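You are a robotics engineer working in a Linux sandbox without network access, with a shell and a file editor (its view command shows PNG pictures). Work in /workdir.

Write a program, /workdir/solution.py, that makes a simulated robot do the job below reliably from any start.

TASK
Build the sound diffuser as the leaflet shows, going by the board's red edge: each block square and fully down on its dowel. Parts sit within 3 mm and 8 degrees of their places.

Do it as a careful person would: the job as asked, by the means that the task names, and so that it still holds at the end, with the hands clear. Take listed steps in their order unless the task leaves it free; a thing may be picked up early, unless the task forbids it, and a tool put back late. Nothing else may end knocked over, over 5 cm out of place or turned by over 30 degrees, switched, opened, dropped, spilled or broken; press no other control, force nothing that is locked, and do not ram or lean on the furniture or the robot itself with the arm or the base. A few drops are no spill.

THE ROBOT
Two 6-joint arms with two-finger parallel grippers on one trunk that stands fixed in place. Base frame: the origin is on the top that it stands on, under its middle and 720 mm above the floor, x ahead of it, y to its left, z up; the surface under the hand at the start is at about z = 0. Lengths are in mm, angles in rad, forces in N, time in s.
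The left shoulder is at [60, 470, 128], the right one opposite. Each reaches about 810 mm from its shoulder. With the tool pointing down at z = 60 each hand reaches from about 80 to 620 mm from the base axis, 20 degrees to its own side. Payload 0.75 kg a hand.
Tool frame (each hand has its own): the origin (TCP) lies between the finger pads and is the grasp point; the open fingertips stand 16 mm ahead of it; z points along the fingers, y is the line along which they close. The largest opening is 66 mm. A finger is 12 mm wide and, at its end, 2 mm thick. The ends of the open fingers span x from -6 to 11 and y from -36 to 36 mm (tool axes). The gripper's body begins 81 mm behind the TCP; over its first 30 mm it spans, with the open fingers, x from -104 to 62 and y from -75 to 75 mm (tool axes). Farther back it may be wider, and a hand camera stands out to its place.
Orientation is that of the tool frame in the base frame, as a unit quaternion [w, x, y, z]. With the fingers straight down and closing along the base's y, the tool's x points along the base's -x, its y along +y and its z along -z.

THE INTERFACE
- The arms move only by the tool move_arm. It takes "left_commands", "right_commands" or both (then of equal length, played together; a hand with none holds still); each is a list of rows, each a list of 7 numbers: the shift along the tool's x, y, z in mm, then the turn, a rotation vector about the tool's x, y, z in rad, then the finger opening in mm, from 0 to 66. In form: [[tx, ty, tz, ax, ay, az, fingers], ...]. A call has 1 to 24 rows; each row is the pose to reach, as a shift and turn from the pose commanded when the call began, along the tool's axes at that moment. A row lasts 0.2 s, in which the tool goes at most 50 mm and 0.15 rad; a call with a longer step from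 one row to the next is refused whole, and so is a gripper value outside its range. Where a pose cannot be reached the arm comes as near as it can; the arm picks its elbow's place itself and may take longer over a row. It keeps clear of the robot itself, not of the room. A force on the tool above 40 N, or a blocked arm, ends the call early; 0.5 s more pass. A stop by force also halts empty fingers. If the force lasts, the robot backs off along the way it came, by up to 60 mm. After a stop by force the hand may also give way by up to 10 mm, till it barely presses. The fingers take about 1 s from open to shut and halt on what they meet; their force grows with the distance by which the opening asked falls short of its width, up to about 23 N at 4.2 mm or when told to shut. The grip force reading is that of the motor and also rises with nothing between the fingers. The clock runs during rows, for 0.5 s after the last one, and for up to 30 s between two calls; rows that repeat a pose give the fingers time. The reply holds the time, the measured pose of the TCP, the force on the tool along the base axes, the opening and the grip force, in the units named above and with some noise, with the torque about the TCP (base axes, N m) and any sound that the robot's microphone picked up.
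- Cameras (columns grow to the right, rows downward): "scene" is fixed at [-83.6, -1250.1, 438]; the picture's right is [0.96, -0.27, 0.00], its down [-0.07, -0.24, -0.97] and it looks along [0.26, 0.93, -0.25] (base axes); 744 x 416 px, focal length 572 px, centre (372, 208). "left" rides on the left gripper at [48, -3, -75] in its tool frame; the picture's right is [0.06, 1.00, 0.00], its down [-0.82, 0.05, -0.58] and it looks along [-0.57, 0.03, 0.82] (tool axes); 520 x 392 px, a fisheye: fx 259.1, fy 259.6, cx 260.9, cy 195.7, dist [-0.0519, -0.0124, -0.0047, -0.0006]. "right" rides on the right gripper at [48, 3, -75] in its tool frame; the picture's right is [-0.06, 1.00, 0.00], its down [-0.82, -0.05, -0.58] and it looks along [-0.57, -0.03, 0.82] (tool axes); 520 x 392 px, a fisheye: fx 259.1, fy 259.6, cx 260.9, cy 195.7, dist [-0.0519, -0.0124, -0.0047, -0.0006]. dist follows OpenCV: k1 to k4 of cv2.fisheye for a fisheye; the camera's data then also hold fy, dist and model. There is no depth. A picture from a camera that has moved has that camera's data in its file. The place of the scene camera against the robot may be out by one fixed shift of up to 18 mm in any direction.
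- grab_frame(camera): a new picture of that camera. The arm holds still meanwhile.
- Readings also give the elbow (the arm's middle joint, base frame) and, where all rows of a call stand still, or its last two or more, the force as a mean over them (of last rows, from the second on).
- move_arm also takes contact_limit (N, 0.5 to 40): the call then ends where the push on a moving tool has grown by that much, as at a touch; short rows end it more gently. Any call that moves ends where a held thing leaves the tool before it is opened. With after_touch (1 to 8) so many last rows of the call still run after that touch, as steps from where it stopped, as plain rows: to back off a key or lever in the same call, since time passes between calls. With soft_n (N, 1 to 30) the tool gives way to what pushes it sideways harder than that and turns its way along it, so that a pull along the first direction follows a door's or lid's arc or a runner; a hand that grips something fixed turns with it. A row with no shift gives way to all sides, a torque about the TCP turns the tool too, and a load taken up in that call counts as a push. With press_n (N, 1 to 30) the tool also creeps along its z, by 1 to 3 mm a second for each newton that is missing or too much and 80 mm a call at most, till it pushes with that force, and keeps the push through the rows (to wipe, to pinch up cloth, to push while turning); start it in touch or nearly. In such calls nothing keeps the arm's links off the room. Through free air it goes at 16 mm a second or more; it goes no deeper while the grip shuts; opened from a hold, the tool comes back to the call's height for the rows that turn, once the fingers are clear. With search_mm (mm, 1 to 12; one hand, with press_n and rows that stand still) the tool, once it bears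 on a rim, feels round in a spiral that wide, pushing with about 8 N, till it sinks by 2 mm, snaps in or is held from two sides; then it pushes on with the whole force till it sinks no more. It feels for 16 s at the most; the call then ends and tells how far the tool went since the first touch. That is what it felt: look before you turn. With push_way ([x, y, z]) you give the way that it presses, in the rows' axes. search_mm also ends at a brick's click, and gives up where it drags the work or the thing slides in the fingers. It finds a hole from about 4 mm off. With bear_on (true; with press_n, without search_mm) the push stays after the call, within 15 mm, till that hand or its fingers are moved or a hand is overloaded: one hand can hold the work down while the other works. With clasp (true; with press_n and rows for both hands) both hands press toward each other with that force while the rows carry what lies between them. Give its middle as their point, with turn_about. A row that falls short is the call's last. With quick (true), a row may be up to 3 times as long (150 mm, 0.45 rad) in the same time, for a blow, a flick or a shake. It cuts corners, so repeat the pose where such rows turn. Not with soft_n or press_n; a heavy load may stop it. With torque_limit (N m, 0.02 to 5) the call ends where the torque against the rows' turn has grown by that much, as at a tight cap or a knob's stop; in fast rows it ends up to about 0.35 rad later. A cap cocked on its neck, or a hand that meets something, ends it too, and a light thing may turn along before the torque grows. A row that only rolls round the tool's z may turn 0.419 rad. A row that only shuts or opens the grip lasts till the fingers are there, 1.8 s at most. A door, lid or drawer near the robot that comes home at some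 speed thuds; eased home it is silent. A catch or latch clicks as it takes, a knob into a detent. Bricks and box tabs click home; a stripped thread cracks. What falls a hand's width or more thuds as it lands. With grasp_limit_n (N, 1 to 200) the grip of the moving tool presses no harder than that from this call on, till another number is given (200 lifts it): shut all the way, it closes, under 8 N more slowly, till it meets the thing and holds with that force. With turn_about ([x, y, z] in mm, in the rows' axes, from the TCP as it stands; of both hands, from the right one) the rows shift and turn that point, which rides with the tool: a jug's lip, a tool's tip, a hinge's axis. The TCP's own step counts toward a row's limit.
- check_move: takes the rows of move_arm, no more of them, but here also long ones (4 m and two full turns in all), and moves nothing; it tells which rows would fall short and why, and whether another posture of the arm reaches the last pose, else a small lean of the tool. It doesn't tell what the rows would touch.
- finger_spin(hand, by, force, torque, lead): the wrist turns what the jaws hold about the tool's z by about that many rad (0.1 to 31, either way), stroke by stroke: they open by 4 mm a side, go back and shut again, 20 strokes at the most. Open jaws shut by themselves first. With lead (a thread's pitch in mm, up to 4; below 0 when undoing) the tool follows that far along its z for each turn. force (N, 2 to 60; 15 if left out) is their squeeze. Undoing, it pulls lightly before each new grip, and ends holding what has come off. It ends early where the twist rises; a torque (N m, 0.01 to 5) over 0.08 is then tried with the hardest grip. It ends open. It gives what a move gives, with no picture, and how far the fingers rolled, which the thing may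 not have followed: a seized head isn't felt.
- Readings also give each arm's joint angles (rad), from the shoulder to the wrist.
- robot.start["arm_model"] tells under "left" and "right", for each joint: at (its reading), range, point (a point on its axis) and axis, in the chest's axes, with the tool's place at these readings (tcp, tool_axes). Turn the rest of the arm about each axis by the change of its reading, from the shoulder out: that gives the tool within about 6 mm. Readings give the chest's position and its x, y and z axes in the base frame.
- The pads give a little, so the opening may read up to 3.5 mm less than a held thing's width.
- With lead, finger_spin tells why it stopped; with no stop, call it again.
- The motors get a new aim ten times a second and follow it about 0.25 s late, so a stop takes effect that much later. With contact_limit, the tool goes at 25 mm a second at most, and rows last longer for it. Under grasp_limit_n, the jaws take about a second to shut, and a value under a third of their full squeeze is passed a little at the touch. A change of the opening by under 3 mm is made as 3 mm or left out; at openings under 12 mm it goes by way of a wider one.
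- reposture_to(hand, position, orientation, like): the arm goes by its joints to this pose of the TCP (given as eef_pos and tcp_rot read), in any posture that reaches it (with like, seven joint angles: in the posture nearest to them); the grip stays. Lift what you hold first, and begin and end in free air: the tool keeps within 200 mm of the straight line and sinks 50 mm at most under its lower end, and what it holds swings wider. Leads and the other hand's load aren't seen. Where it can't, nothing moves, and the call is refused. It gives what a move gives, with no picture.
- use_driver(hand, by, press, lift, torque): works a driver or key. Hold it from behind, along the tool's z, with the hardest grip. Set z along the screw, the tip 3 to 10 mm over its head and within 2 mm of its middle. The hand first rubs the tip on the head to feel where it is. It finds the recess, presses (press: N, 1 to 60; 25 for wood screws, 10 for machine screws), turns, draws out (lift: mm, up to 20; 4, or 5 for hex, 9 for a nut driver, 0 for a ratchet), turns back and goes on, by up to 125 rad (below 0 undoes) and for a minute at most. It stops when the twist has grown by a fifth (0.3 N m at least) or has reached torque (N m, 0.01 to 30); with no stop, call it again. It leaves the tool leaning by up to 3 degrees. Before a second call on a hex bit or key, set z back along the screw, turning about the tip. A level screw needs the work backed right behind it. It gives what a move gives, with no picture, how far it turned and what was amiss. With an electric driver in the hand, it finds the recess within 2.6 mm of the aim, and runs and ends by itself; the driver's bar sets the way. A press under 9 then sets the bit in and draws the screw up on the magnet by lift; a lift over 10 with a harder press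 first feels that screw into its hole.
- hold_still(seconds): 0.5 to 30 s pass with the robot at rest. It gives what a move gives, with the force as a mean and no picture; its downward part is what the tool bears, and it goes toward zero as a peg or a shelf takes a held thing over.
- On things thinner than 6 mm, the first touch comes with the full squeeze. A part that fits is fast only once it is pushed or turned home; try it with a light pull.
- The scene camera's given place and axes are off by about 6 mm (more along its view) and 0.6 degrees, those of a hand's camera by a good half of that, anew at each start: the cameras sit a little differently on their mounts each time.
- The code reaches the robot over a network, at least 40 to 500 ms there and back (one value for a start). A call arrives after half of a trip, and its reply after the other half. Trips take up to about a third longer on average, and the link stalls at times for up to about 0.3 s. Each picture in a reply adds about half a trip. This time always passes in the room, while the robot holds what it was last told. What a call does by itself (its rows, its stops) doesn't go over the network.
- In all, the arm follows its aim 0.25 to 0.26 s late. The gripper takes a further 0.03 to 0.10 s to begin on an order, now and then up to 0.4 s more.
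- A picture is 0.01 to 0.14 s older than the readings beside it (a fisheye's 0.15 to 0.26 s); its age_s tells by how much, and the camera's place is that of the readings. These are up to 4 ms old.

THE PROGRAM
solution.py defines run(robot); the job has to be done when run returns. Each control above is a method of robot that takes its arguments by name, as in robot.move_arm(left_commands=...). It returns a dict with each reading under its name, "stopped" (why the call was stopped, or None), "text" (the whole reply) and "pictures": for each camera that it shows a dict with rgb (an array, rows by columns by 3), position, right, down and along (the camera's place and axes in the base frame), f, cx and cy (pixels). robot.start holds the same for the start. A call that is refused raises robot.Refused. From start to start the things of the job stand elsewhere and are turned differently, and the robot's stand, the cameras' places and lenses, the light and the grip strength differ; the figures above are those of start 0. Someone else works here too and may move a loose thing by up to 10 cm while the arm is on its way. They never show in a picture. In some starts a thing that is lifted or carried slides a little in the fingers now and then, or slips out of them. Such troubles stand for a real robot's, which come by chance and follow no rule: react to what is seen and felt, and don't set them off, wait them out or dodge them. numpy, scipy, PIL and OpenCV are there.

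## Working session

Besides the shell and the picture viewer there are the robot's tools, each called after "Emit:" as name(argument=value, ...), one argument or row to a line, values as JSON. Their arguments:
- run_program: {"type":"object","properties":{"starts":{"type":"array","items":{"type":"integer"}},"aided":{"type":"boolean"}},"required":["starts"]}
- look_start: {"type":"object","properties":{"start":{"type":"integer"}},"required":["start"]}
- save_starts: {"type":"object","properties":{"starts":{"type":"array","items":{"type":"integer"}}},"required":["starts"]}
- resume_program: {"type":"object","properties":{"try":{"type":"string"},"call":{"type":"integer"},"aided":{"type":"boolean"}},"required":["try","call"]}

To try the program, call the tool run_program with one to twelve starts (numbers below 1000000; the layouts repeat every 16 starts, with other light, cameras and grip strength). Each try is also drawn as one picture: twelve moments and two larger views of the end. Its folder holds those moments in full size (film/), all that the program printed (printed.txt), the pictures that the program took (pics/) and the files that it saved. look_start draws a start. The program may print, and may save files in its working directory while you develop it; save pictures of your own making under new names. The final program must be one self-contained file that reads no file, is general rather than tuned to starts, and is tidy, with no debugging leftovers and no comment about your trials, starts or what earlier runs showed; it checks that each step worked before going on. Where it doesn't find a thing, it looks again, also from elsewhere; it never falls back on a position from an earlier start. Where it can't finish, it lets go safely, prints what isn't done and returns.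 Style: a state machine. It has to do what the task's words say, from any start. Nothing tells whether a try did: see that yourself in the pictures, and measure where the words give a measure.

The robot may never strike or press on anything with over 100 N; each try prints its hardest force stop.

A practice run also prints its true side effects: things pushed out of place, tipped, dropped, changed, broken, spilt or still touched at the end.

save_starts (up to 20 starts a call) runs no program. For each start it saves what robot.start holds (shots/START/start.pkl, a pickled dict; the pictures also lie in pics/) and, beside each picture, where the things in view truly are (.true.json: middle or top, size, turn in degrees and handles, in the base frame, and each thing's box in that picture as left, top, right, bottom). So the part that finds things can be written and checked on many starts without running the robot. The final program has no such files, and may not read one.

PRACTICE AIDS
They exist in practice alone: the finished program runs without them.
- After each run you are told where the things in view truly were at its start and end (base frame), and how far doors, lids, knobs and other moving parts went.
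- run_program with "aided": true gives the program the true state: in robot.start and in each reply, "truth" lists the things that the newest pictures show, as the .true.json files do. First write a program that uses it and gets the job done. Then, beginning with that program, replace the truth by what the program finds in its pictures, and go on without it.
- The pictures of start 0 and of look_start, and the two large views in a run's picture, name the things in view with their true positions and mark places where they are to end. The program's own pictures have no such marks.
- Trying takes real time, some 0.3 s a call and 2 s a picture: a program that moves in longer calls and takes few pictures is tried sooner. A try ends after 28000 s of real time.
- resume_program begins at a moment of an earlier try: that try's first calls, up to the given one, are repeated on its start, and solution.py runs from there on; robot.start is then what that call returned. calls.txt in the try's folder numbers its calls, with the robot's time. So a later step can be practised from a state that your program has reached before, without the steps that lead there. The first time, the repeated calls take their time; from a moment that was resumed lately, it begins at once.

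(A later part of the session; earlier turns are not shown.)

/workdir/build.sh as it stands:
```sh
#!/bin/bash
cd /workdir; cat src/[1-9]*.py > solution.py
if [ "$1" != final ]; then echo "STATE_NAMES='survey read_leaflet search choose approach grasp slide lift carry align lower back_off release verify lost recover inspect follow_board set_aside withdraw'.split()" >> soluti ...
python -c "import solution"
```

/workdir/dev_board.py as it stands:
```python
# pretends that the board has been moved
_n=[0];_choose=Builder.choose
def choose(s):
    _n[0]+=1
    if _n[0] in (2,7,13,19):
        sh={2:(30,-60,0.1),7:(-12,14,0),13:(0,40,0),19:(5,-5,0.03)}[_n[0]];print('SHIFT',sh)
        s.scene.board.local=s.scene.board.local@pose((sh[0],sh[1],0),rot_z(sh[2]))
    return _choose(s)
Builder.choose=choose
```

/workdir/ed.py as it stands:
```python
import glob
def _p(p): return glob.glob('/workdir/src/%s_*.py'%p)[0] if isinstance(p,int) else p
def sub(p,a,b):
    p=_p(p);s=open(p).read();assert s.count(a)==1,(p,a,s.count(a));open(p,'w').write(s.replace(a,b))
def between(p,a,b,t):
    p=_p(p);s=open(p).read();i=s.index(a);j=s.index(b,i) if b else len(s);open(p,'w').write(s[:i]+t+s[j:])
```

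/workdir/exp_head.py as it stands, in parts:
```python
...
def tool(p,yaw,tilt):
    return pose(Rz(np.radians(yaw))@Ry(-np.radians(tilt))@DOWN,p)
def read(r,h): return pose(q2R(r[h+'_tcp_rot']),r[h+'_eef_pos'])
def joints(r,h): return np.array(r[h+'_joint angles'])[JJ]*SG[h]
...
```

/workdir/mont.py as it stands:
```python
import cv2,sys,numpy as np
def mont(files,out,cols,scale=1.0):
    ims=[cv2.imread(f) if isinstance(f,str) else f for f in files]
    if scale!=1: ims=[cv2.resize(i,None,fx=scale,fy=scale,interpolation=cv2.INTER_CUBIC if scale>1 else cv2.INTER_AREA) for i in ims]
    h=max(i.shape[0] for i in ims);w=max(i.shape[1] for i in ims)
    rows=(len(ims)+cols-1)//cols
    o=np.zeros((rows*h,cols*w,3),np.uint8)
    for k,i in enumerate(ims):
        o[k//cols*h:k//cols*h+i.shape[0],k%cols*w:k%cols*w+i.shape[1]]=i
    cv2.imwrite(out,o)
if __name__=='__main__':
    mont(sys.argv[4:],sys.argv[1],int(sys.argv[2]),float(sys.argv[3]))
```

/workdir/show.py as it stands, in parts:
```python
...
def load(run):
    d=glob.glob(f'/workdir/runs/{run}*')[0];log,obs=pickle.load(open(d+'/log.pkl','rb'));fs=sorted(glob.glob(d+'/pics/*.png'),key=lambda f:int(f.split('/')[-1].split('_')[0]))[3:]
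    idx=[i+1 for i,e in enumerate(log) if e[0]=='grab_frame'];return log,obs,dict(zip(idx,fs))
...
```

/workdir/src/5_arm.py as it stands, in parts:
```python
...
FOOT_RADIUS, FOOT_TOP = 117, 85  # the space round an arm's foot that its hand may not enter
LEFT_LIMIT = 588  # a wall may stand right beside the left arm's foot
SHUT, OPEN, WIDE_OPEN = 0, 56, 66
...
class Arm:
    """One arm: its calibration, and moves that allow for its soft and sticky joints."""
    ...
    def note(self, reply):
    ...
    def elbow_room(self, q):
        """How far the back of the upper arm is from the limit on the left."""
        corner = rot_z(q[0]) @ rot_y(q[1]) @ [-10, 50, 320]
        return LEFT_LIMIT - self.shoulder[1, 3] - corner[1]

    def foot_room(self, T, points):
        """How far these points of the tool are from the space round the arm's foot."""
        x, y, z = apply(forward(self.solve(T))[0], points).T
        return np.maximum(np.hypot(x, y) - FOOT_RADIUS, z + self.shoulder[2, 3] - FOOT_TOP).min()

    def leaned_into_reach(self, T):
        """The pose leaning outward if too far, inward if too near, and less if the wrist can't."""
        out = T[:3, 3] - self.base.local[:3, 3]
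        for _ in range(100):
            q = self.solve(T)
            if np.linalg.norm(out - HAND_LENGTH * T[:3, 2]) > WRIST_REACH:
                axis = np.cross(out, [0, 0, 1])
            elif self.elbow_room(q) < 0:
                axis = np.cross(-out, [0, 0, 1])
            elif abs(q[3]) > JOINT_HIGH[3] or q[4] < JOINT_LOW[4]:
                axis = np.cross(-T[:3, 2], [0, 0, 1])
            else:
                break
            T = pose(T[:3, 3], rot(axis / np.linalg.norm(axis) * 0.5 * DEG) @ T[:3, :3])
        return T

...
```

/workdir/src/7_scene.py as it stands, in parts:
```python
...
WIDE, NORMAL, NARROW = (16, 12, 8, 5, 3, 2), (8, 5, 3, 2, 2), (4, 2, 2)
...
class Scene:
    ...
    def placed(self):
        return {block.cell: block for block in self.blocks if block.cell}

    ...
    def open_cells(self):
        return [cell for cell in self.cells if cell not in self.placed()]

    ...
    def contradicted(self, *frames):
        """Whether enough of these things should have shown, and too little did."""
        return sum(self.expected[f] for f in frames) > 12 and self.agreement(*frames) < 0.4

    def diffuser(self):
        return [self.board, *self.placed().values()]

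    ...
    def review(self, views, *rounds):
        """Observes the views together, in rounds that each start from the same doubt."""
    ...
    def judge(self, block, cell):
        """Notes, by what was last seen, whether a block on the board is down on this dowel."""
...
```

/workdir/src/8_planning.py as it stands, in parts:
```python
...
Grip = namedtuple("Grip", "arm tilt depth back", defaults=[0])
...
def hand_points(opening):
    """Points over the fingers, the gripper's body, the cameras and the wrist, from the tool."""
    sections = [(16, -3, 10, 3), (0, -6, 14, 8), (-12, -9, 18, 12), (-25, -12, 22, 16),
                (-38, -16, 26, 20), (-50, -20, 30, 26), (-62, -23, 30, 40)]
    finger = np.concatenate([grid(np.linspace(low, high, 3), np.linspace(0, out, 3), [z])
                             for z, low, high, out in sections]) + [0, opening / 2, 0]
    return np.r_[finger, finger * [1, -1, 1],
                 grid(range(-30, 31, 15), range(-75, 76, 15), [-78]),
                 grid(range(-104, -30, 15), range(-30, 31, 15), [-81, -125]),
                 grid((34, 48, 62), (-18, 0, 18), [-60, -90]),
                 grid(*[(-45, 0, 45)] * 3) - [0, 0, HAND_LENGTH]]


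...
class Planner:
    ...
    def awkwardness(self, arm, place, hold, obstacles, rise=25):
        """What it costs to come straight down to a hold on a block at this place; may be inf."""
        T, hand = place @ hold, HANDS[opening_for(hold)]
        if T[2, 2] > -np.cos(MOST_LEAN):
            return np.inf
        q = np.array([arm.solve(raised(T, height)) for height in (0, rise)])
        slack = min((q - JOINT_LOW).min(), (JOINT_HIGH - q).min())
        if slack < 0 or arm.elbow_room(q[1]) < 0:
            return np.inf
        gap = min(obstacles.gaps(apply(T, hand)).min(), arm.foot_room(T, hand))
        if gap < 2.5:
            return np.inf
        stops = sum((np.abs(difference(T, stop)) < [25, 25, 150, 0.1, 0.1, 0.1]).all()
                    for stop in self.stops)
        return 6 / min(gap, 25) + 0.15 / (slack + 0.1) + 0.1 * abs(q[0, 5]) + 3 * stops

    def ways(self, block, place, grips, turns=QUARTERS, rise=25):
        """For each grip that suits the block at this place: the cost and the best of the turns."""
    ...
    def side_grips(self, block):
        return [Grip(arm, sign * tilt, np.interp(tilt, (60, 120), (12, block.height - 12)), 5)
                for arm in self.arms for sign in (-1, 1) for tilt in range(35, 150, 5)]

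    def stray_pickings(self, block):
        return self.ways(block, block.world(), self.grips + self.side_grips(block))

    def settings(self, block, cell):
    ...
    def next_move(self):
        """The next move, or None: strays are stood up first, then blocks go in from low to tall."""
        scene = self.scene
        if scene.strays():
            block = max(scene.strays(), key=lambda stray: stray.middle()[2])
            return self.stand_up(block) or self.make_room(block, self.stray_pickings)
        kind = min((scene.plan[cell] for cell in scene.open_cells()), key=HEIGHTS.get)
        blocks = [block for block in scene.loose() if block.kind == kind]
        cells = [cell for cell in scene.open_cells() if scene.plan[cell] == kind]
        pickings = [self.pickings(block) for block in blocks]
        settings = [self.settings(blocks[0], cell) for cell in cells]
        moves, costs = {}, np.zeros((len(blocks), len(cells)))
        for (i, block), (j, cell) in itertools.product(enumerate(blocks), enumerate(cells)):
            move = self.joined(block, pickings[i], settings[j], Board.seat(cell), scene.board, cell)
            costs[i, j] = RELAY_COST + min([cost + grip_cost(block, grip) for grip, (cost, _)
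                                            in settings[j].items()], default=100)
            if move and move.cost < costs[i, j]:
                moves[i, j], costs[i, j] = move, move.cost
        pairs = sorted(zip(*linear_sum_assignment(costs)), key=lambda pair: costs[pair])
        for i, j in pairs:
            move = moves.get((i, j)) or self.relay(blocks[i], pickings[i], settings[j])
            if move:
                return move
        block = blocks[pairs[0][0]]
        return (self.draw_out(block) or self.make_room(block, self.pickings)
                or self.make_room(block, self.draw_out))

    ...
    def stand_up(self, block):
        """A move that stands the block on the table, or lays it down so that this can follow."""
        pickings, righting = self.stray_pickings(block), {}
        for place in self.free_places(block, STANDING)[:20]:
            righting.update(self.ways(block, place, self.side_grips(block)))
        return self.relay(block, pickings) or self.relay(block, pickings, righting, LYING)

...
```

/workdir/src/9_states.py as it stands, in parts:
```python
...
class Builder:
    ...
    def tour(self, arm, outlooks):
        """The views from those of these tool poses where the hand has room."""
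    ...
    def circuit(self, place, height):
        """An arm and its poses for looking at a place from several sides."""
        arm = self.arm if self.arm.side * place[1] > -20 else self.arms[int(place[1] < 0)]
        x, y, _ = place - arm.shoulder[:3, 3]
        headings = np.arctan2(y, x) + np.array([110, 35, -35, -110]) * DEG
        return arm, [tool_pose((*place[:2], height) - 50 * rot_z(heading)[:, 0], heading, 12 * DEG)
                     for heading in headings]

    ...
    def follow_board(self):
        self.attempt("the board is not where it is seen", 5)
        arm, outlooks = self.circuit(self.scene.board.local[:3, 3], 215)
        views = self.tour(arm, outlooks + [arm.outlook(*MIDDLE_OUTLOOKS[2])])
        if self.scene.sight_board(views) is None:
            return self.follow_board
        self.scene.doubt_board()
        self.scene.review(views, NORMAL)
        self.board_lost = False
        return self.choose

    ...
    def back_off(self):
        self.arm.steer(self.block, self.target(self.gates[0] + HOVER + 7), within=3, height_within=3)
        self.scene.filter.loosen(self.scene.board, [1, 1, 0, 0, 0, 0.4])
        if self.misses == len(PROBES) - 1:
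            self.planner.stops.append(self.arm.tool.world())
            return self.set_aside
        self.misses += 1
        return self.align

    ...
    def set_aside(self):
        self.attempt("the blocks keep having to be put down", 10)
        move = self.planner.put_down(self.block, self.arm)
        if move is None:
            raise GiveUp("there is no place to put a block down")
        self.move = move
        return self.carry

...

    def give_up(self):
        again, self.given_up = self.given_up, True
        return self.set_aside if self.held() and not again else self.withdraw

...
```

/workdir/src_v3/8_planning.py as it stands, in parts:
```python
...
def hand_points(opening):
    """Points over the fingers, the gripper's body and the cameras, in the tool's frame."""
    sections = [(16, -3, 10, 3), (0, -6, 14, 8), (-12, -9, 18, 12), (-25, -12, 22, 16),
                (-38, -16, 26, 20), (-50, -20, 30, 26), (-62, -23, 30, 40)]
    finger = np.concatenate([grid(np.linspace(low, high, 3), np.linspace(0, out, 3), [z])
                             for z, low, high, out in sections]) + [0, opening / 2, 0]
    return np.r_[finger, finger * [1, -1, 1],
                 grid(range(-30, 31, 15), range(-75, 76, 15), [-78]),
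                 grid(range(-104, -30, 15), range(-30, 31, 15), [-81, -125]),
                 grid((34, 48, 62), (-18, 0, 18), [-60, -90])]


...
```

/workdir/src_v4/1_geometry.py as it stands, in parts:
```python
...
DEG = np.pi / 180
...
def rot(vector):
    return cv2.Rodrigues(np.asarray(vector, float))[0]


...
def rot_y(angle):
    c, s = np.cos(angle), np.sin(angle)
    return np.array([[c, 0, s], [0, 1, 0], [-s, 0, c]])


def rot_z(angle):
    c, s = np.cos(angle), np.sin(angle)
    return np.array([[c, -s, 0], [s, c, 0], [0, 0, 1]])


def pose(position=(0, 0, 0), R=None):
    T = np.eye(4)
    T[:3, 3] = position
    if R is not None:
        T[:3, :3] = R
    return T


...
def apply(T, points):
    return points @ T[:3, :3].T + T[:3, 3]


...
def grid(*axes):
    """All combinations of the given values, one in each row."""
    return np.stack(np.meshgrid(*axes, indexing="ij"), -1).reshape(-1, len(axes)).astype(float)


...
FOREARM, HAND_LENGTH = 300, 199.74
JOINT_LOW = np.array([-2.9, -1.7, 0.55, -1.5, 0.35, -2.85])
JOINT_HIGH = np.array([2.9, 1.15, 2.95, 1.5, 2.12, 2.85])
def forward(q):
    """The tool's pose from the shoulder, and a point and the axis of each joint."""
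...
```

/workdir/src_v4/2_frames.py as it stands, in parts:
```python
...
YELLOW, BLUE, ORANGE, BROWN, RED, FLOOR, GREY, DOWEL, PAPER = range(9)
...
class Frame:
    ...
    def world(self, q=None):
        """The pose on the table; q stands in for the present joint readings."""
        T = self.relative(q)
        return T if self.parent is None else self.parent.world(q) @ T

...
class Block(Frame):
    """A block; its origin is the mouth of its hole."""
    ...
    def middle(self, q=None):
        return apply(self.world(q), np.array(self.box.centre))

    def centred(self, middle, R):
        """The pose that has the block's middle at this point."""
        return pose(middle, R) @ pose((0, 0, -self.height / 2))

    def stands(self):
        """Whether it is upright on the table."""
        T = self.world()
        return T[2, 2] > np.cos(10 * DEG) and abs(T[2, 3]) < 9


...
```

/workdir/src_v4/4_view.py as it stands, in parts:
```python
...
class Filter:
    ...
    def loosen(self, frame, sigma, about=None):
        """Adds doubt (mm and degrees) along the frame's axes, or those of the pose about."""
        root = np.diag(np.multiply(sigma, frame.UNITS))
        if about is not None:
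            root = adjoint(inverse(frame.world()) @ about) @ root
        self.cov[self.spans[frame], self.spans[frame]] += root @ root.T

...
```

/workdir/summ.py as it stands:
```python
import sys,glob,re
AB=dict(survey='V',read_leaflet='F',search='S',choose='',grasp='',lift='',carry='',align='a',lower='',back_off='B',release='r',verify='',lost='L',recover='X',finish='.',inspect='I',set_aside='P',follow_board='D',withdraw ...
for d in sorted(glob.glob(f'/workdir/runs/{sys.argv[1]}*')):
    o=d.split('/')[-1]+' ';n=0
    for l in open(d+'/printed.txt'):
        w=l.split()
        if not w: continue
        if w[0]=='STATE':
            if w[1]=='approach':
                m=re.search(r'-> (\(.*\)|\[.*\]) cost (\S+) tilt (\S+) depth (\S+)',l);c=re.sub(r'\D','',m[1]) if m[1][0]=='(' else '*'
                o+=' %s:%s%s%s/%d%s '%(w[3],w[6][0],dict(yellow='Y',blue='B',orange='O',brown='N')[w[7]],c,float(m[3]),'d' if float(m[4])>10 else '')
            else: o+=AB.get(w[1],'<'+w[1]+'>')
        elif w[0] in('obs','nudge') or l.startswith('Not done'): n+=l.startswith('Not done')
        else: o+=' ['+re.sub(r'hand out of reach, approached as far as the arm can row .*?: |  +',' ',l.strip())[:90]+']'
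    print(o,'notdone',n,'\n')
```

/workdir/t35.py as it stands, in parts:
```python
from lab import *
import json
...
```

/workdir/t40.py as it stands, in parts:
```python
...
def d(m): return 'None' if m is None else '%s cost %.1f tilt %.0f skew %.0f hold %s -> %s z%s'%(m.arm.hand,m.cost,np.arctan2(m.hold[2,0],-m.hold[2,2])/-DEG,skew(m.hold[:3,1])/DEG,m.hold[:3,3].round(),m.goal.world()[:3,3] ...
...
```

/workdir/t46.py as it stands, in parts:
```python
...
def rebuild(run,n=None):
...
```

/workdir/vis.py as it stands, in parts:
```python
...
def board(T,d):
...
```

Emit:
run_program(
  starts=[46,35,37,39],
  aided=true,
)

```text
start 46: the program ran to its end; ended at 838 s after 419 calls; force stops 0; side effects: none; picture: runs/024_start46/film.png
truly, at the start (base frame, mm): diffuser block middle [219.0, 324.0, 15.0], turned 139.0 degrees; diffuser block middle [295.0, -286.0, 15.0], turned -60.0 degrees; diffuser block middle [194.0, -310.0, 15.0], turned 175.0 degrees; diffuser block middle [364.0, 179.0, 15.0], turned -122.0 degrees; diffuser block middle [189.0, -62.0, 28.0], turned -138.0 degrees; diffuser block middle [359.0, 274.0, 28.0], turned 8.0 degrees; diffuser block middle [169.0, 157.0, 28.0], turned -177.0 degrees; diffuser block middle [290.0, -176.0, 28.0], turned 47.0 degrees; diffuser block middle [464.0, -237.0, 28.0], turned 8.0 degrees; diffuser block middle [301.0, 164.0, 40.0], turned -99.0 degrees; diffuser block middle [292.0, 343.0, 40.0], turned 84.0 degrees; diffuser block middle [561.0, 259.0, 40.0], turned -31.0 degrees; diffuser block middle [376.0, -278.0, 40.0], turned -75.0 degrees; diffuser block middle [434.0, 213.0, 40.0], turned -89.0 degrees; diffuser block middle [348.0, -409.0, 53.0], turned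 -79.0 degrees; diffuser block middle [394.0, -218.0, 53.0], turned 95.0 degrees
truly, at the end (base frame, mm): diffuser block middle [328.0, 80.0, 33.0], turned -180.0 degrees; diffuser block middle [328.0, -40.0, 33.0], turned 1.0 degrees; diffuser block middle [368.0, -80.0, 33.0], turned -180.0 degrees; diffuser block middle [408.0, 0.0, 33.0], turned 0.0 degrees; diffuser block middle [288.0, -80.0, 46.0], turned -178.0 degrees; diffuser block middle [288.0, 80.0, 46.0], turned 90.0 degrees; diffuser block middle [408.0, 80.0, 46.0], turned -179.0 degrees; diffuser block middle [408.0, -80.0, 46.0], turned 0.0 degrees; diffuser block middle [328.0, 0.0, 46.0], turned 1.0 degrees; diffuser block middle [368.0, 80.0, 58.0], turned -90.0 degrees; diffuser block middle [292.0, 343.0, 40.0], turned 84.0 degrees; diffuser block middle [561.0, 259.0, 40.0], turned -31.0 degrees; diffuser block middle [376.0, -278.0, 40.0], turned -75.0 degrees; diffuser block middle [286.0, -17.0, 50.0], turned -176.0 degrees; diffuser block middle [348.0, -409.0, 53.0], turned -79.0 degrees; diffuser block middle [394.0, -218.0, 53.0], turned 95.0 degrees

start 35: the program ran to its end; ended at 1975 s after 1101 calls; force stops 0; side effects: none; picture: runs/024_start35/film.png
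truly, at the start (base frame, mm): diffuser block middle [103.0, 185.0, 15.0], turned 120.0 degrees; diffuser block middle [141.0, -238.0, 15.0], turned -135.0 degrees; diffuser block middle [219.0, -308.0, 15.0], turned -79.0 degrees; diffuser block middle [154.0, 255.0, 15.0], turned -39.0 degrees; diffuser block middle [339.0, -173.0, 28.0], turned -104.0 degrees; diffuser block middle [259.0, 180.0, 28.0], turned -177.0 degrees; diffuser block middle [138.0, 112.0, 28.0], turned 63.0 degrees; diffuser block middle [133.0, -77.0, 28.0], turned 136.0 degrees; diffuser block middle [354.0, -390.0, 28.0], turned -146.0 degrees; diffuser block middle [319.0, 168.0, 40.0], turned -167.0 degrees; diffuser block middle [324.0, 301.0, 40.0], turned -67.0 degrees; diffuser block middle [512.0, 339.0, 40.0], turned -113.0 degrees; diffuser block middle [324.0, -264.0, 40.0], turned -108.0 degrees; diffuser block middle [419.0, 194.0, 40.0], turned -112.0 degrees; diffuser block middle [400.0, -306.0, 53.0], turned -126.0 degrees; diffuser block middle [550.0, -214.0, 53.0], turned -58.0 degrees
truly, at the end (base frame, mm): diffuser block middle [368.0, -80.0, 33.0], turned -91.0 degrees; diffuser block middle [328.0, -40.0, 33.0], turned 1.0 degrees; diffuser block middle [328.0, 80.0, 33.0], turned -90.0 degrees; diffuser block middle [328.0, 0.0, 46.0], turned -90.0 degrees; diffuser block middle [288.0, 80.0, 46.0], turned -179.0 degrees; diffuser block middle [408.0, 80.0, 46.0], turned 90.0 degrees; diffuser block middle [288.0, -80.0, 46.0], turned -180.0 degrees; diffuser block middle [408.0, -80.0, 46.0], turned 0.0 degrees; diffuser block middle [368.0, 0.0, 58.0], turned 90.0 degrees; diffuser block middle [368.0, 80.0, 58.0], turned 0.0 degrees; diffuser block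 middle [408.0, -40.0, 58.0], turned -179.0 degrees; diffuser block middle [328.0, -80.0, 58.0], turned -89.0 degrees; diffuser block middle [288.0, 40.0, 58.0], turned 91.0 degrees; diffuser block middle [368.0, -40.0, 71.0], turned 0.0 degrees; diffuser block middle [288.0, 0.0, 71.0], turned 90.0 degrees; diffuser block middle [328.0, 40.0, 71.0], turned -90.0 degrees

start 37: the program ran to its end; ended at 663 s after 327 calls; force stops 0; side effects: none; picture: runs/024_start37/film.png
truly, at the start (base frame, mm): diffuser block middle [129.0, 280.0, 15.0], turned 110.0 degrees; diffuser block middle [101.0, -136.0, 15.0], turned -51.0 degrees; diffuser block middle [245.0, -249.0, 15.0], turned 138.0 degrees; diffuser block middle [104.0, 130.0, 15.0], turned 100.0 degrees; diffuser block middle [330.0, -248.0, 28.0], turned -84.0 degrees; diffuser block middle [338.0, 207.0, 28.0], turned -134.0 degrees; diffuser block middle [165.0, -40.0, 28.0], turned 135.0 degrees; diffuser block middle [178.0, -123.0, 28.0], turned 156.0 degrees; diffuser block middle [216.0, -445.0, 28.0], turned -31.0 degrees; diffuser block middle [304.0, 109.0, 40.0], turned -73.0 degrees; diffuser block middle [311.0, 327.0, 40.0], turned -9.0 degrees; diffuser block middle [495.0, 297.0, 40.0], turned -76.0 degrees; diffuser block middle [301.0, -339.0, 40.0], turned -122.0 degrees; diffuser block middle [368.0, 113.0, 40.0], turned -91.0 degrees; diffuser block middle [443.0, -361.0, 53.0], turned 1.0 degrees; diffuser block middle [402.0, -307.0, 53.0], turned -90.0 degrees
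truly, at the end (base frame, mm): diffuser block middle [328.0, 30.0, 33.0], turned 90.0 degrees; diffuser block middle [328.0, -90.0, 33.0], turned 180.0 degrees; diffuser block middle [368.0, -130.0, 33.0], turned -179.0 degrees; diffuser block middle [408.0, -50.0, 33.0], turned -1.0 degrees; diffuser block middle [288.0, -130.0, 46.0], turned -180.0 degrees; diffuser block middle [288.0, 30.0, 46.0], turned -89.0 degrees; diffuser block middle [328.0, -50.0, 46.0], turned -180.0 degrees; diffuser block middle [379.0, 8.0, 44.0], turned -81.0 degrees; diffuser block middle [216.0, -445.0, 28.0], turned -31.0 degrees; diffuser block middle [304.0, 109.0, 40.0], turned -73.0 degrees; diffuser block middle [311.0, 327.0, 40.0], turned -9.0 degrees; diffuser block middle [495.0, 297.0, 40.0], turned -76.0 degrees; diffuser block middle [301.0, -339.0, 40.0], turned -122.0 degrees; diffuser block middle [368.0, 113.0, 40.0], turned -91.0 degrees; diffuser block middle [443.0, -361.0, 53.0], turned 1.0 degrees; diffuser block middle [402.0, -307.0, 53.0], turned -90.0 degrees

start 39: the program ran to its end; ended at 1486 s after 646 calls; force stops 0; side effects: none; picture: runs/024_start39/film.png
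truly, at the start (base frame, mm): diffuser block middle [293.0, 342.0, 15.0], turned -174.0 degrees; diffuser block middle [169.0, -176.0, 15.0], turned -72.0 degrees; diffuser block middle [245.0, -226.0, 15.0], turned 66.0 degrees; diffuser block middle [139.0, 281.0, 15.0], turned 149.0 degrees; diffuser block middle [267.0, -102.0, 28.0], turned -1.0 degrees; diffuser block middle [384.0, 331.0, 28.0], turned -80.0 degrees; diffuser block middle [216.0, 180.0, 28.0], turned -84.0 degrees; diffuser block middle [154.0, -36.0, 28.0], turned -36.0 degrees; diffuser block middle [377.0, -352.0, 28.0], turned -137.0 degrees; diffuser block middle [250.0, 249.0, 40.0], turned -119.0 degrees; diffuser block middle [314.0, 402.0, 40.0], turned 170.0 degrees; diffuser block middle [484.0, 391.0, 40.0], turned 171.0 degrees; diffuser block middle [321.0, -194.0, 40.0], turned 104.0 degrees; diffuser block middle [407.0, 217.0, 40.0], turned 61.0 degrees; diffuser block middle [509.0, -214.0, 53.0], turned -116.0 degrees; diffuser block middle [441.0, -242.0, 53.0], turned 68.0 degrees
truly, at the end (base frame, mm): diffuser block middle [328.0, 130.0, 33.0], turned 180.0 degrees; diffuser block middle [368.0, -30.0, 33.0], turned -90.0 degrees; diffuser block middle [408.0, 50.0, 33.0], turned -173.0 degrees; diffuser block middle [328.0, 10.0, 33.0], turned 90.0 degrees; diffuser block middle [408.0, 130.0, 46.0], turned 1.0 degrees; diffuser block middle [328.0, 50.0, 46.0], turned -90.0 degrees; diffuser block middle [288.0, 130.0, 46.0], turned 0.0 degrees; diffuser block middle [288.0, -30.0, 46.0], turned -90.0 degrees; diffuser block middle [408.0, -30.0, 46.0], turned 83.0 degrees; diffuser block middle [368.0, 50.0, 58.0], turned 91.0 degrees; diffuser block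 middle [288.0, 90.0, 58.0], turned 90.0 degrees; diffuser block middle [493.0, 3.0, 19.0], turned -5.0 degrees; diffuser block middle [328.0, -30.0, 58.0], turned -89.0 degrees; diffuser block middle [368.0, 130.0, 58.0], turned 90.0 degrees; diffuser block middle [509.0, -214.0, 53.0], turned -116.0 degrees; diffuser block middle [441.0, -242.0, 53.0], turned 68.0 degrees
```

```bash
cd /workdir && python summ.py 024
```

```text
024_start35 VF 62:lY10/-12 ar 80:rY13/0 S [REDISC 4 yellow [ 226. -205. 15.] z[-0. -0. 1.]] 94:rY13/0  [DROP [ 257. -151. 66.]]LS [REDISC 4 yellow [ 267. -151. 15.] z[-0. 0. 1.]] 117:rY13/0 ar 136:rY24/-12 aar 160:lY32/-12 ar 179:rB04/-12d  [DROP [216. -80. 92.]]LS [REDISC 4 blue [ 271. -178. 19.] z[ 0.7 -0.7 0. ]] 205:rB*/90d ar 221:rB*/55 ar 238:rB04/-12d aar 261:lB30/0d aBar 287:lB00/0d aar 313:rB34/10d  [DROP [ 391. -157. 129.]]LS [REDISC 4 blue [ 356. -151. 19.] z[-1. 0.3 -0. ]] 338:rB*/10  343:rN*/0d ar 360:rB*/140d ar 377:rB*/50  [!! 389 right  the arm would meet the robot's body; short by 14.0 mm and 0.0 rad)]X [!! 392 right  the arm would meet the robot's body; short by 17.0 mm and 0.0 rad)]XParS [REDISC 4 orange [ 319. -269. 40.] z[-0. 0. 1.]] 413:rB12/0d aar 436:rB34/0d aar 458:lO20/0d aaar 494:rO14/0d  [DROP [ 325. -119. 104.]]LS [FLIP] [REDISC 4 orange [ 294. -192. 19.] z[-0.5 -0.9 -0. ]] 519:rO*/-100d ar 535:rO*/-55  [!! 547 right  the arm would meet the robot's body; short by 19.0 mm and 0.0 rad)]X [!! 550 right  the arm would meet the robot's body; short by 19.0 mm and 0.017 rad)]XP [!! 553 right  the arm would meet the robot's body; short by 35.0 mm and 0.017 rad)]Xar 565:rO14/-12d aaar 594:lO01/10d aaaBar 632:lO22/-12d aaaBar 671:lO*/-12d ar 691:rO33/10d  [DROP [327. -4. 125.]]LS [REDISC 4 orange [220. -20. 34.] z[-0.8 -0.6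 -0.3]] 715:lO*/-120d ar 734:lO*/-55  [!! 745 left  the arm would meet the robot's body; short by 8.0 mm and 0.07 rad)]X [!! 748 left  the arm would meet the robot's body; short by 11.0 mm and 0.105 rad)]XP [!! 751 left  the arm would meet the robot's body; short by 39.0 mm and 0.035 rad)]X [REFUSED reposture_to it found no way there; nothing moved]X [REFUSED reposture_to it found no way there; nothing moved]X [!! 758 left  the arm would meet the robot's body; short by 5.0 mm and 0.0 rad)]X [!! 759 left  the arm would meet the robot's body; short by 4.0 mm and 0.0 rad)]XPar 772:rO33/28d aaaar 806:lN11/10d aaaar 841:lN31/10d S [REDISC 2 brown [ 147. -135. 19.] z[ 0. 1. -0.]] 848:rN*/55 ar 867:lN31/10d  [FLIP] 871:rN*/-130d ar 891:rN*/55 ar 911:lN31/10d aaaaBar 960:rN02/10d  [DROP [347. -51. 158.]]LS [REDISC 4 brown [370. -28. 118.] z[0.5 0.7 0.4]] 983:lN*/10d ar 1001:rN02/10d aaaaar 1043:rN23/-12 aBaaaarIW [END t 1974.8 calls 1101 placed 18 cpu 161] [SEAT [0. 0. 0. 1.3]] notdone 0 

024_start37 VF 62:rY24/-12 ar 79:rY13/0  [DROP [ 246. -108. 85.]]LS [REDISC 4 yellow [228. -61. 15.] z[-0. -0. 1.]] 102:rY13/-12 aar 124:lY10/0 ar 142:rY32/10 ar 162:rB12/0d  [DROP [245. -91. 89.]]LS [FLIP] [REDISC 4 blue [183. -84. 19.] z[-1. 0.2 0. ]] 185:rB*/115d ar 203:lB*/50 ar 223:rB12/0d aar 246:rB04/-12d aar 269:lB00/0d aaBar 300:lB30/10d  [DROP [328. 32. 111.]]LS [REDISC 4 blue [385. 7. 43.] z[ 1. 0.2 -0. ]] [Giving up: the next block cannot be brought to its place.]W [END t 663.0 calls 327 placed 7 cpu 58] [SEAT [0.5 0.1 0.2 1. ]] notdone 11 

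024_start39 VF 62:lY10/-12 ar 80:rY24/0  [DROP [ 271. -178. 105.]]LS [REDISC 4 yellow [ 257. -158. 19.] z[1. 0.2 0. ]] 104:rY*/125d ar 121:lY*/50  [!! 134 left  the arm would meet the robot's body; short by 3.0 mm and 0.14 rad)]Xar 145:lY32/0  [FLIP] 148:rY*/140d ar 167:lY*/50 ar 187:lY32/0 ar 208:rY24/0 ar 226:lY13/0 aar 246:rB04/0d  [DROP [274. -67. 90.]]LS [FLIP] [REDISC 4 blue [ 251. -156. 19.] z[-0.1 -1. -0. ]] 271:rB*/-110d ar 289:lB*/50 ar 309:rB04/0d aar 333:lB30/0d ar 351:lB00/-12d aar 373:lB12/0d  [DROP [356. 187. 109.]]LS [REDISC 4 blue [297. 285. 19.] z[-1. -0.2 -0. ]] 396:lB*/-100d ar 416:lB*/-40  [FLIP] 420:lB*/55 ar 436:lB12/0d aar 457:rB34/-12d aar 483:lO20/0d aaar 512:lO01/0d  [DROP [310. 324. 104.]]LS [REDISC 4 orange [309. 323. 40.] z[-0. 0. 1.]] 535:lO01/0d aaar 561:lO22/-12d aaar 589:rO14/0d aaar 619:lO33/-12d  [DROP [415. 16. 146.]]LS [REDISC 4 orange [493. 3. 19.] z[0.1 1. 0. ]] [Giving up: the next block cannot be brought to its place.]W [END t 1486.2 calls 646 placed 13 cpu 102] [SEAT [0.4 0.2 0.2 4.3]] notdone 5 

024_start46 VF 62:rY24/0 ar 79:lY10/0  [DROP [292. 172. 105.]]LS [FLIP] [REDISC 4 yellow [196. 200. 19.] z[-0.8 -0.5 0. ]] 103:lY*/85d ar 120:lY*/-40 ar 142:lY10/0 ar 159:rY13/10 aar 181:lY32/-12 ar 203:rB04/0d  [DROP [223. -67. 91.]]LS [REDISC 4 blue [223. -67. 28.] z[-0. -0. 1.]] 229:lB30/0d ar 249:lB00/0d aar 272:rB04/-12d aar 296:rB34/10d  [DROP [ 336. -138. 90.]]LS [REDISC 4 blue [ 324. -149. 28.] z[-0. 0. 1.]] 320:rB34/0d aar 340:rB12/20d aar 362:lO20/0d aaar 393:lO01/10d  [DROP [290. 44. 126.]]LS [FLIP] [REDISC 4 orange [286. -17. 51.] z[-0. -1. -0.2]] [Giving up: the next block cannot be brought to its place.]W [END t 838.0 calls 419 placed 10 cpu 62] [SEAT [0.5 0.1 0.1 1.4]] notdone 8 
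```

```bash
cd /workdir && cat > t48.py <<'E'
from t46 import *
from replay import Replay,Stop
def case(i):
    run,kind,mid,z=[('024_start37',BLUE,(379,8,44),(1,.16,-.05)),('024_start39',ORANGE,(493,3,19),(.09,1,0)),('024_start46',ORANGE,(286,-17,51),(-.05,-1,-.2))][i]
    S,P=rebuild(run);S.blocks=[b for b in S.blocks if b.cell or b.stands()];b=Block(kind,pose());z=np.array(z)/np.linalg.norm(z)
    b.local=b.centred(mid,rot_z(np.arctan2(z[1],z[0]))@rot_y(np.arccos(z[2])));S.blocks.append(b);return S,P,b
if __name__=='__main__':
  for i in range(3):
    S,P,b=case(i);print(b.middle())
    for back in (5,14,22):
        G=[Grip(a,t,d,back) for a in P.arms for t in range(-150,151,15) for d in (8,b.height/2,b.height-8)]
        print('  ',back,[(x.arm.hand[0],x.tilt,x.depth) for x in P.ways(b,b.world(),G)])
E
python t48.py; cat > t42.py <<'E'
from lab import *
for run in ('024_start35','024_start39','023_start46'):
  log,obs=pickle.load(open(f'runs/{run}/log.pkl','rb'))
  for n,e in enumerate(log):
    r=e[2]
    if isinstance(r,str) or not any('reach' in k for k in r): continue
    a=Arm(None,[k for k in r if 'reach' in k][0].split()[0])
    try: a.note(r)
    except Blocked: pass
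    T,p,ax=forward(a.joints.read);print(n+1,a.hand,'tcp',(a.shoulder@T)[:3,3].round(),'z',T[:3,2].round(2),'x',T[:3,0].round(2),'elbow',(p[2]+a.shoulder[:3,3]).round(),'wrist',(p[3]+a.shoulder[:3,3]).round(),a.joints.read.round(2))
E
python t42.py
```

```text
[379.   8.  44.]
   5 [('l', -105, 27.5), ('l', 90, 8), ('l', 105, 27.5), ('r', -105, 27.5), ('r', 105, 27.5)]
   14 [('l', -120, 8), ('l', -120, 27.5), ('l', -105, 8), ('l', -105, 27.5), ('l', -90, 8), ('l', -90, 27.5), ('l', 90, 8), ('l', 90, 27.5), ('l', 105, 8), ('l', 105, 27.5), ('l', 120, 8), ('r', -120, 8), ('r', -120, 27.5), ('r', -105, 8), ('r', -105, 27.5), ('r', 105, 8), ('r', 105, 27.5), ('r', 120, 8)]
   22 [('l', -135, 8), ('l', -120, 8), ('l', -120, 27.5), ('l', -105, 8), ('l', -105, 27.5), ('l', -90, 27.5), ('l', -90, 47), ('l', 90, 27.5), ('l', 105, 8), ('l', 105, 27.5), ('l', 120, 8), ('r', -135, 8), ('r', -120, 8), ('r', -120, 27.5), ('r', -105, 8), ('r', -105, 27.5), ('r', -90, 47), ('r', 105, 8), ('r', 105, 27.5), ('r', 120, 8)]
[493.   3.  19.]
   5 []
   14 []
   22 []
[286. -17.  51.]
   5 []
   14 []
   22 [('l', -105, 8), ('r', -105, 8)]
389 right tcp [158.  90. 107.] z [ 0.72 -0.02 -0.7 ] x [-0.69  0.07 -0.72] elbow [  39. -203.  275.] wrist [ 15.  95. 246.] [ 1.65  0.87  0.79 -0.8   1.58  1.76]
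392 right tcp [163.  90.  95.] z [ 0.72 -0.03 -0.69] x [-0.69  0.07 -0.72] elbow [  41. -201.  273.] wrist [ 19.  95. 233.] [ 1.64  0.88  0.82 -0.8   1.56  1.79]
547 right tcp [165.  91. 133.] z [ 0.77 -0.03 -0.63] x [ 0.63 -0.06  0.77] elbow [  37. -202.  273.] wrist [ 11.  97. 259.] [ 1.66  0.88  0.74 -0.88  1.64 -1.42]
550 right tcp [165.  93. 135.] z [ 0.78 -0.02 -0.63] x [ 0.63 -0.08  0.77] elbow [  37. -203.  275.] wrist [ 10.  96. 261.] [ 1.66  0.87  0.74 -0.88  1.63 -1.4 ]
553 right tcp [156.  22. 168.] z [ 0.78  0.   -0.63] x [ 0.62 -0.1   0.78] elbow [  35. -270.  358.] wrist [ -0.  21. 293.] [ 1.69  0.52  1.26 -0.89  1.53 -1.23]
745 left tcp [143. -74.  98.] z [ 0.68  0.08 -0.73] x [ 0.73 -0.08  0.68] elbow [ 35. 205. 279.] wrist [  7. -91. 243.] [-1.66  0.86  0.83  0.74  1.63  1.5 ]
748 left tcp [145. -87. 155.] z [ 0.75  0.04 -0.66] x [ 0.66 -0.02  0.75] elbow [ 29. 203. 273.] wrist [ -5. -95. 288.] [-1.68  0.88  0.64  0.84  1.73  1.56]
751 left tcp [ 91. -55. 273.] z [ 0.77 -0.16 -0.62] x [0.64 0.2  0.74] elbow [  9. 264. 348.] wrist [-62. -23. 397.] [-1.81  0.57  0.84  0.91  1.7   1.34]
758 left tcp [ 92. -48. 294.] z [ 0.77 -0.14 -0.63] x [0.64 0.18 0.74] elbow [  9. 264. 348.] wrist [-61. -19. 419.] [-1.81  0.57  0.76  0.91  1.76  1.42]
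759 left tcp [ 92. -46. 294.] z [ 0.77 -0.14 -0.63] x [0.64 0.18 0.74] elbow [  9. 264. 349.] wrist [-61. -19. 419.] [-1.81  0.57  0.76  0.91  1.77  1.42]
134 left tcp [135.  76.  70.] z [ 0.63 -0.31 -0.71] x [0.54 0.83 0.11] elbow [ 43. 359. 412.] wrist [  9. 138. 212.] [-1.72  0.18  2.12  1.04  0.89 -0.25]
153 right tcp [194.  59.  37.] z [ 0.74 -0.08 -0.67] x [-0.67  0.04 -0.74] elbow [  53. -205.  281.] wrist [ 46.  74. 172.] [ 1.6   0.85  1.09 -0.84  1.41  1.9 ]
```

```bash
cd /workdir && cat > /tmp/e.py <<'E'
from ed import *
sub(5,'''    def foot_room(self''','''    def trunk_room(self, q):
        """How far the forearm is from the space round the robot's trunk."""
        elbow, wrist = apply(self.shoulder, forward(q)[1][2:4])[:, :2]
        return np.hypot(*np.linspace(elbow, wrist, 12).T).min() - TRUNK_RADIUS

    def foot_room(self''')
sub(5,'''LEFT_LIMIT = 588''','''TRUNK_RADIUS = 75  # the space round the trunk that the middle of a forearm may not enter
LEFT_LIMIT = 588''')
sub(5,'''            elif abs(q[3]) > JOINT_HIGH[3] or q[4] < JOINT_LOW[4]:''','''            elif abs(q[3]) > JOINT_HIGH[3] or q[4] < JOINT_LOW[4] or self.trunk_room(q) < 0:''')
sub(5,'rot(axis / np.linalg.norm(axis) * 0.5 * DEG)','rot(axis / (np.linalg.norm(axis) + 1e-9) * 0.5 * DEG)')
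sub(8,'''        if slack < 0 or arm.elbow_room(q[1]) < 0:''','''        if min(slack, arm.elbow_room(q[1]), arm.trunk_room(q[0])) < 0:''')
sub(8,'''"""Points over the fingers, the gripper's body, the cameras and the wrist, from the tool."""''','''"""Points over the fingers, the gripper's body and the cameras, in the tool's frame."""''')
sub(8,'''                 grid((34, 48, 62), (-18, 0, 18), [-60, -90]),
                 grid(*[(-45, 0, 45)] * 3) - [0, 0, HAND_LENGTH]]''','''                 grid((34, 48, 62), (-18, 0, 18), [-60, -90])]''')
sub(8,'''        return self.ways(block, block.world(), self.grips + self.side_grips(block))
''','''        pinches = [Grip(arm, sign * tilt, depth, 21) for arm in self.arms for sign in (-1, 1)
                   for tilt, depth in grid(range(60, 121, 15), np.linspace(8, block.height - 8, 5))]
        return (self.ways(block, block.world(), self.grips + self.side_grips(block))
                or self.ways(block, block.world(), pinches))
''')
E
PYTHONPATH=. python /tmp/e.py; cat > t49.py <<'E'
from t48 import *
for i in range(3):
    S,P,b=case(i);t=time.time();print(d(P.stand_up(b)),time.time()-t)
E
python t49.py; python t40.py | grep -c None; python t45.py | tail -16;  ./build.sh dev_board.py
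```

```text
blue left cost 8.9 tilt -100 hold [-5.  0. 21.] -> [111. -19.  19.] z[0.7 0.7 0. ] 1.2166767120361328
None 0.9276039600372314
orange right cost 10.0 tilt -105 hold [-20.   0.  51.] -> [122.  28.  19.] z[ 0.7 -0.7  0. ] 1.2179505825042725
0
0  B[ 187. -410.]:r-12 r-12d
1  Y[ 238. -323.]:r10 r20 r28 r-12
2 
3 
4 
5  Y[128. 280.]:l10 l20 l28 l-12
6 
7  Y[293. 342.]:l0 l10 l20 l-12
8  Y[ 168. -307.]:r0 r10 r20 r-12 Y[ 179. -405.]:
9  Y[114. 280.]:l10 l20 l28 l-12
10 
11 
12  Y[185. 340.]:l20 l28 l-12
13  Y[163. 334.]:l10 l20 l28 l-12 N[533. -85.]:r20 r20d r28 r28d
14  Y[364. 179.]:l0 l-12
15 
```

Emit:
run_program(
  starts=[36,38],
  aided=true,
)

```text
start 36: the program ran to its end; ended at 1084 s after 688 calls; force stops 0; side effects: none; picture: runs/025_start36/film.png
truly, at the start (base frame, mm): diffuser block middle [309.0, 440.0, 15.0], turned 10.0 degrees; diffuser block middle [102.0, -50.0, 15.0], turned 165.0 degrees; diffuser block middle [200.0, -194.0, 15.0], turned -92.0 degrees; diffuser block middle [203.0, 321.0, 15.0], turned -99.0 degrees; diffuser block middle [268.0, -174.0, 28.0], turned 17.0 degrees; diffuser block middle [292.0, 270.0, 28.0], turned 173.0 degrees; diffuser block middle [211.0, 161.0, 28.0], turned 67.0 degrees; diffuser block middle [175.0, 19.0, 28.0], turned 98.0 degrees; diffuser block middle [326.0, -320.0, 28.0], turned -65.0 degrees; diffuser block middle [287.0, 206.0, 40.0], turned -85.0 degrees; diffuser block middle [315.0, 365.0, 40.0], turned 116.0 degrees; diffuser block middle [393.0, 436.0, 40.0], turned -62.0 degrees; diffuser block middle [353.0, -205.0, 40.0], turned -59.0 degrees; diffuser block middle [464.0, 242.0, 40.0], turned 113.0 degrees; diffuser block middle [419.0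, -296.0, 53.0], turned -9.0 degrees; diffuser block middle [421.0, -209.0, 53.0], turned -71.0 degrees
truly, at the end (base frame, mm): diffuser block middle [328.0, 130.0, 33.0], turned -180.0 degrees; diffuser block middle [408.0, 50.0, 33.0], turned 180.0 degrees; diffuser block middle [368.0, -30.0, 33.0], turned 0.0 degrees; diffuser block middle [328.0, 10.0, 33.0], turned 180.0 degrees; diffuser block middle [288.0, -30.0, 46.0], turned -90.0 degrees; diffuser block middle [328.0, 50.0, 46.0], turned 180.0 degrees; diffuser block middle [408.0, 130.0, 46.0], turned 90.0 degrees; diffuser block middle [288.0, 130.0, 46.0], turned -180.0 degrees; diffuser block middle [408.0, -30.0, 46.0], turned -89.0 degrees; diffuser block middle [288.0, 90.0, 58.0], turned -90.0 degrees; diffuser block middle [408.0, 10.0, 58.0], turned 0.0 degrees; diffuser block middle [368.0, 130.0, 58.0], turned -90.0 degrees; diffuser block middle [328.0, -30.0, 58.0], turned -89.0 degrees; diffuser block middle [368.0, 50.0, 58.0], turned 0.0 degrees; diffuser block middle [288.0, 50.0, 71.0], turned -1.0 degrees; diffuser block middle [368.0, 10.0, 71.0], turned -90.0 degrees

start 38: the program ran to its end; ended at 1744 s after 1005 calls; force stops 0; side effects: none; picture: runs/025_start38/film.png
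truly, at the start (base frame, mm): diffuser block middle [180.0, 299.0, 15.0], turned -9.0 degrees; diffuser block middle [277.0, -100.0, 15.0], turned -178.0 degrees; diffuser block middle [265.0, -160.0, 15.0], turned -94.0 degrees; diffuser block middle [246.0, 279.0, 15.0], turned -114.0 degrees; diffuser block middle [203.0, 53.0, 28.0], turned -80.0 degrees; diffuser block middle [329.0, 354.0, 28.0], turned -93.0 degrees; diffuser block middle [113.0, 200.0, 28.0], turned -71.0 degrees; diffuser block middle [196.0, -95.0, 28.0], turned -61.0 degrees; diffuser block middle [312.0, -277.0, 28.0], turned 89.0 degrees; diffuser block middle [351.0, 263.0, 40.0], turned -99.0 degrees; diffuser block middle [391.0, 436.0, 40.0], turned -85.0 degrees; diffuser block middle [518.0, 419.0, 40.0], turned 103.0 degrees; diffuser block middle [367.0, -181.0, 40.0], turned -162.0 degrees; diffuser block middle [443.0, 260.0, 40.0], turned 26.0 degrees; diffuser block middle [422.0, -299.0, 53.0], turned 23.0 degrees; diffuser block middle [398.0, -116.0, 53.0], turned -108.0 degrees
truly, at the end (base frame, mm): diffuser block middle [328.0, 180.0, 33.0], turned 0.0 degrees; diffuser block middle [368.0, 20.0, 33.0], turned 179.0 degrees; diffuser block middle [328.0, 60.0, 33.0], turned -89.0 degrees; diffuser block middle [408.0, 100.0, 33.0], turned -93.0 degrees; diffuser block middle [328.0, 100.0, 46.0], turned -90.0 degrees; diffuser block middle [288.0, 180.0, 46.0], turned -91.0 degrees; diffuser block middle [408.0, 180.0, 46.0], turned 1.0 degrees; diffuser block middle [408.0, 60.0, 46.0], turned 2.0 degrees; diffuser block middle [288.0, 20.0, 46.0], turned 0.0 degrees; diffuser block middle [368.0, 180.0, 58.0], turned -89.0 degrees; diffuser block middle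 [368.0, 100.0, 58.0], turned -89.0 degrees; diffuser block middle [288.0, 140.0, 58.0], turned 0.0 degrees; diffuser block middle [410.0, 62.0, 113.0], turned 0.0 degrees; diffuser block middle [328.0, 20.0, 58.0], turned -90.0 degrees; diffuser block middle [422.0, -299.0, 53.0], turned 23.0 degrees; diffuser block middle [398.0, -116.0, 53.0], turned -108.0 degrees
```

```bash
cd /workdir && python summ.py 025
```

```text
025_start36 VF 62:lY13/0 ar [SHIFT (30, -60, 0.1)] 81:rY24/-12 aParD 113:rY24/0 S 123:rY24/0 aar [SHIFT (-12, 14, 0)] 145:lY10/-12 aParD 177:lY10/0 ar 196:lY32/0 ar 215:lB00/0d aar 236:rB04/-12d aar [SHIFT (0, 40, 0)] 264:lB30/0d aParD 295:lB30/0d ar 314:lB12/0d aar 336:rB34/10d aar 360:lO20/0d aaar [SHIFT (5, -5, 0.03)] 387:lO01/0d aaaBar 423:rO14/10d aaar 451:lO22/-12d aaar 478:lO33/20 aaaar 517:lN11/0d aaaar 549:rN02/20d aaaaar 591:rN23/20 aaaar 625:rN*/0d ar 645:lN31/10d aaaarIW [END t 1084.2 calls 688 placed 18 cpu 78] [SEAT [0. 0. 0. 1.3]] notdone 0 

025_start38 VF 63:lY10/-12 ar [SHIFT (30, -60, 0.1)] 80:rY13/0 aParD 112:lY13/0 ar 129:lY32/0 ar 147:rY24/10 aar [SHIFT (-12, 14, 0)] 171:lB00/-12d aParD 204:lB30/0d ar 223:lB12/0d aar 246:lB00/0d aaBar 277:rB04/0d aar [SHIFT (0, 40, 0)] 302:lB34/10d aar 325:lO20/0d aParD 355:lO20/0d aaar 380:lO22/0d aaar 410:lO01/0d aaar [SHIFT (5, -5, 0.03)] 437:rO14/10d aParD 470:lO14/-12d aaar 501:lO33/-12d aaBaBaBaBaBaBaBPar 577:lO33/0d aaBaBaBaBaBaBaBPar 648:lO33/10 aaBaBaBaBaBaBaBPar 717:lO33/10 aaBaBaBaBaBaBaBPar 787:lO33/-12 aaBaBaBaBaBaBaBPar 857:lO33/0 aaBaBaBaBaBaBaBPar 930:lO33/0 aaBaBaBaBaBaBaBP [Giving up: the blocks keep having to be put down.]P [Giving up: the blocks keep having to be put down.]W [END t 1744.2 calls 1005 placed 13 cpu 87] [SEAT [1.2 0.4 0.3 3.6]] notdone 5 
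```

```bash
cd /workdir && cat > /tmp/e.py <<'E'
from ed import *
open('src/7_scene.py','a').write('''
    def audit(self, views):
        """Judges all the placed blocks anew; False if the board is not where it should be."""
        for block in self.placed().values():
            self.filter.loosen(block, [0, 0, 2, 0, 0, 2])
        self.review(views, NORMAL)
        if self.contradicted(*self.diffuser()):
            return False
        for cell, block in self.placed().items():
            self.judge(block, cell)
        return True
''')
sub(9,'''        self.scene.review(views, NORMAL)
        self.board_lost = False
''','''        self.board_lost = not self.scene.audit(views)
''')
between(9,'''        scene = self.scene
        views = self.tour(*self.circuit(scene.board''','    def give_up','''        views = self.tour(*self.circuit(self.scene.board.local[:3, 3], 200))
        self.board_lost = not self.scene.audit(views)
        return self.choose if self.board_lost or self.scene.open_cells() else self.withdraw

''')
sub(9,'''            self.planner.stops.append(self.arm.tool.world())
            return self.set_aside
''','''            self.planner.stops.append(self.arm.tool.world())
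            self.board_lost = True
            return self.set_aside
''')
sub(9,'put down", 10)','put down", 10, self.given_up)')
E
PYTHONPATH=. python /tmp/e.py; ./build.sh
cat > chk.py <<'E'
E
```

```text
(no output)
```

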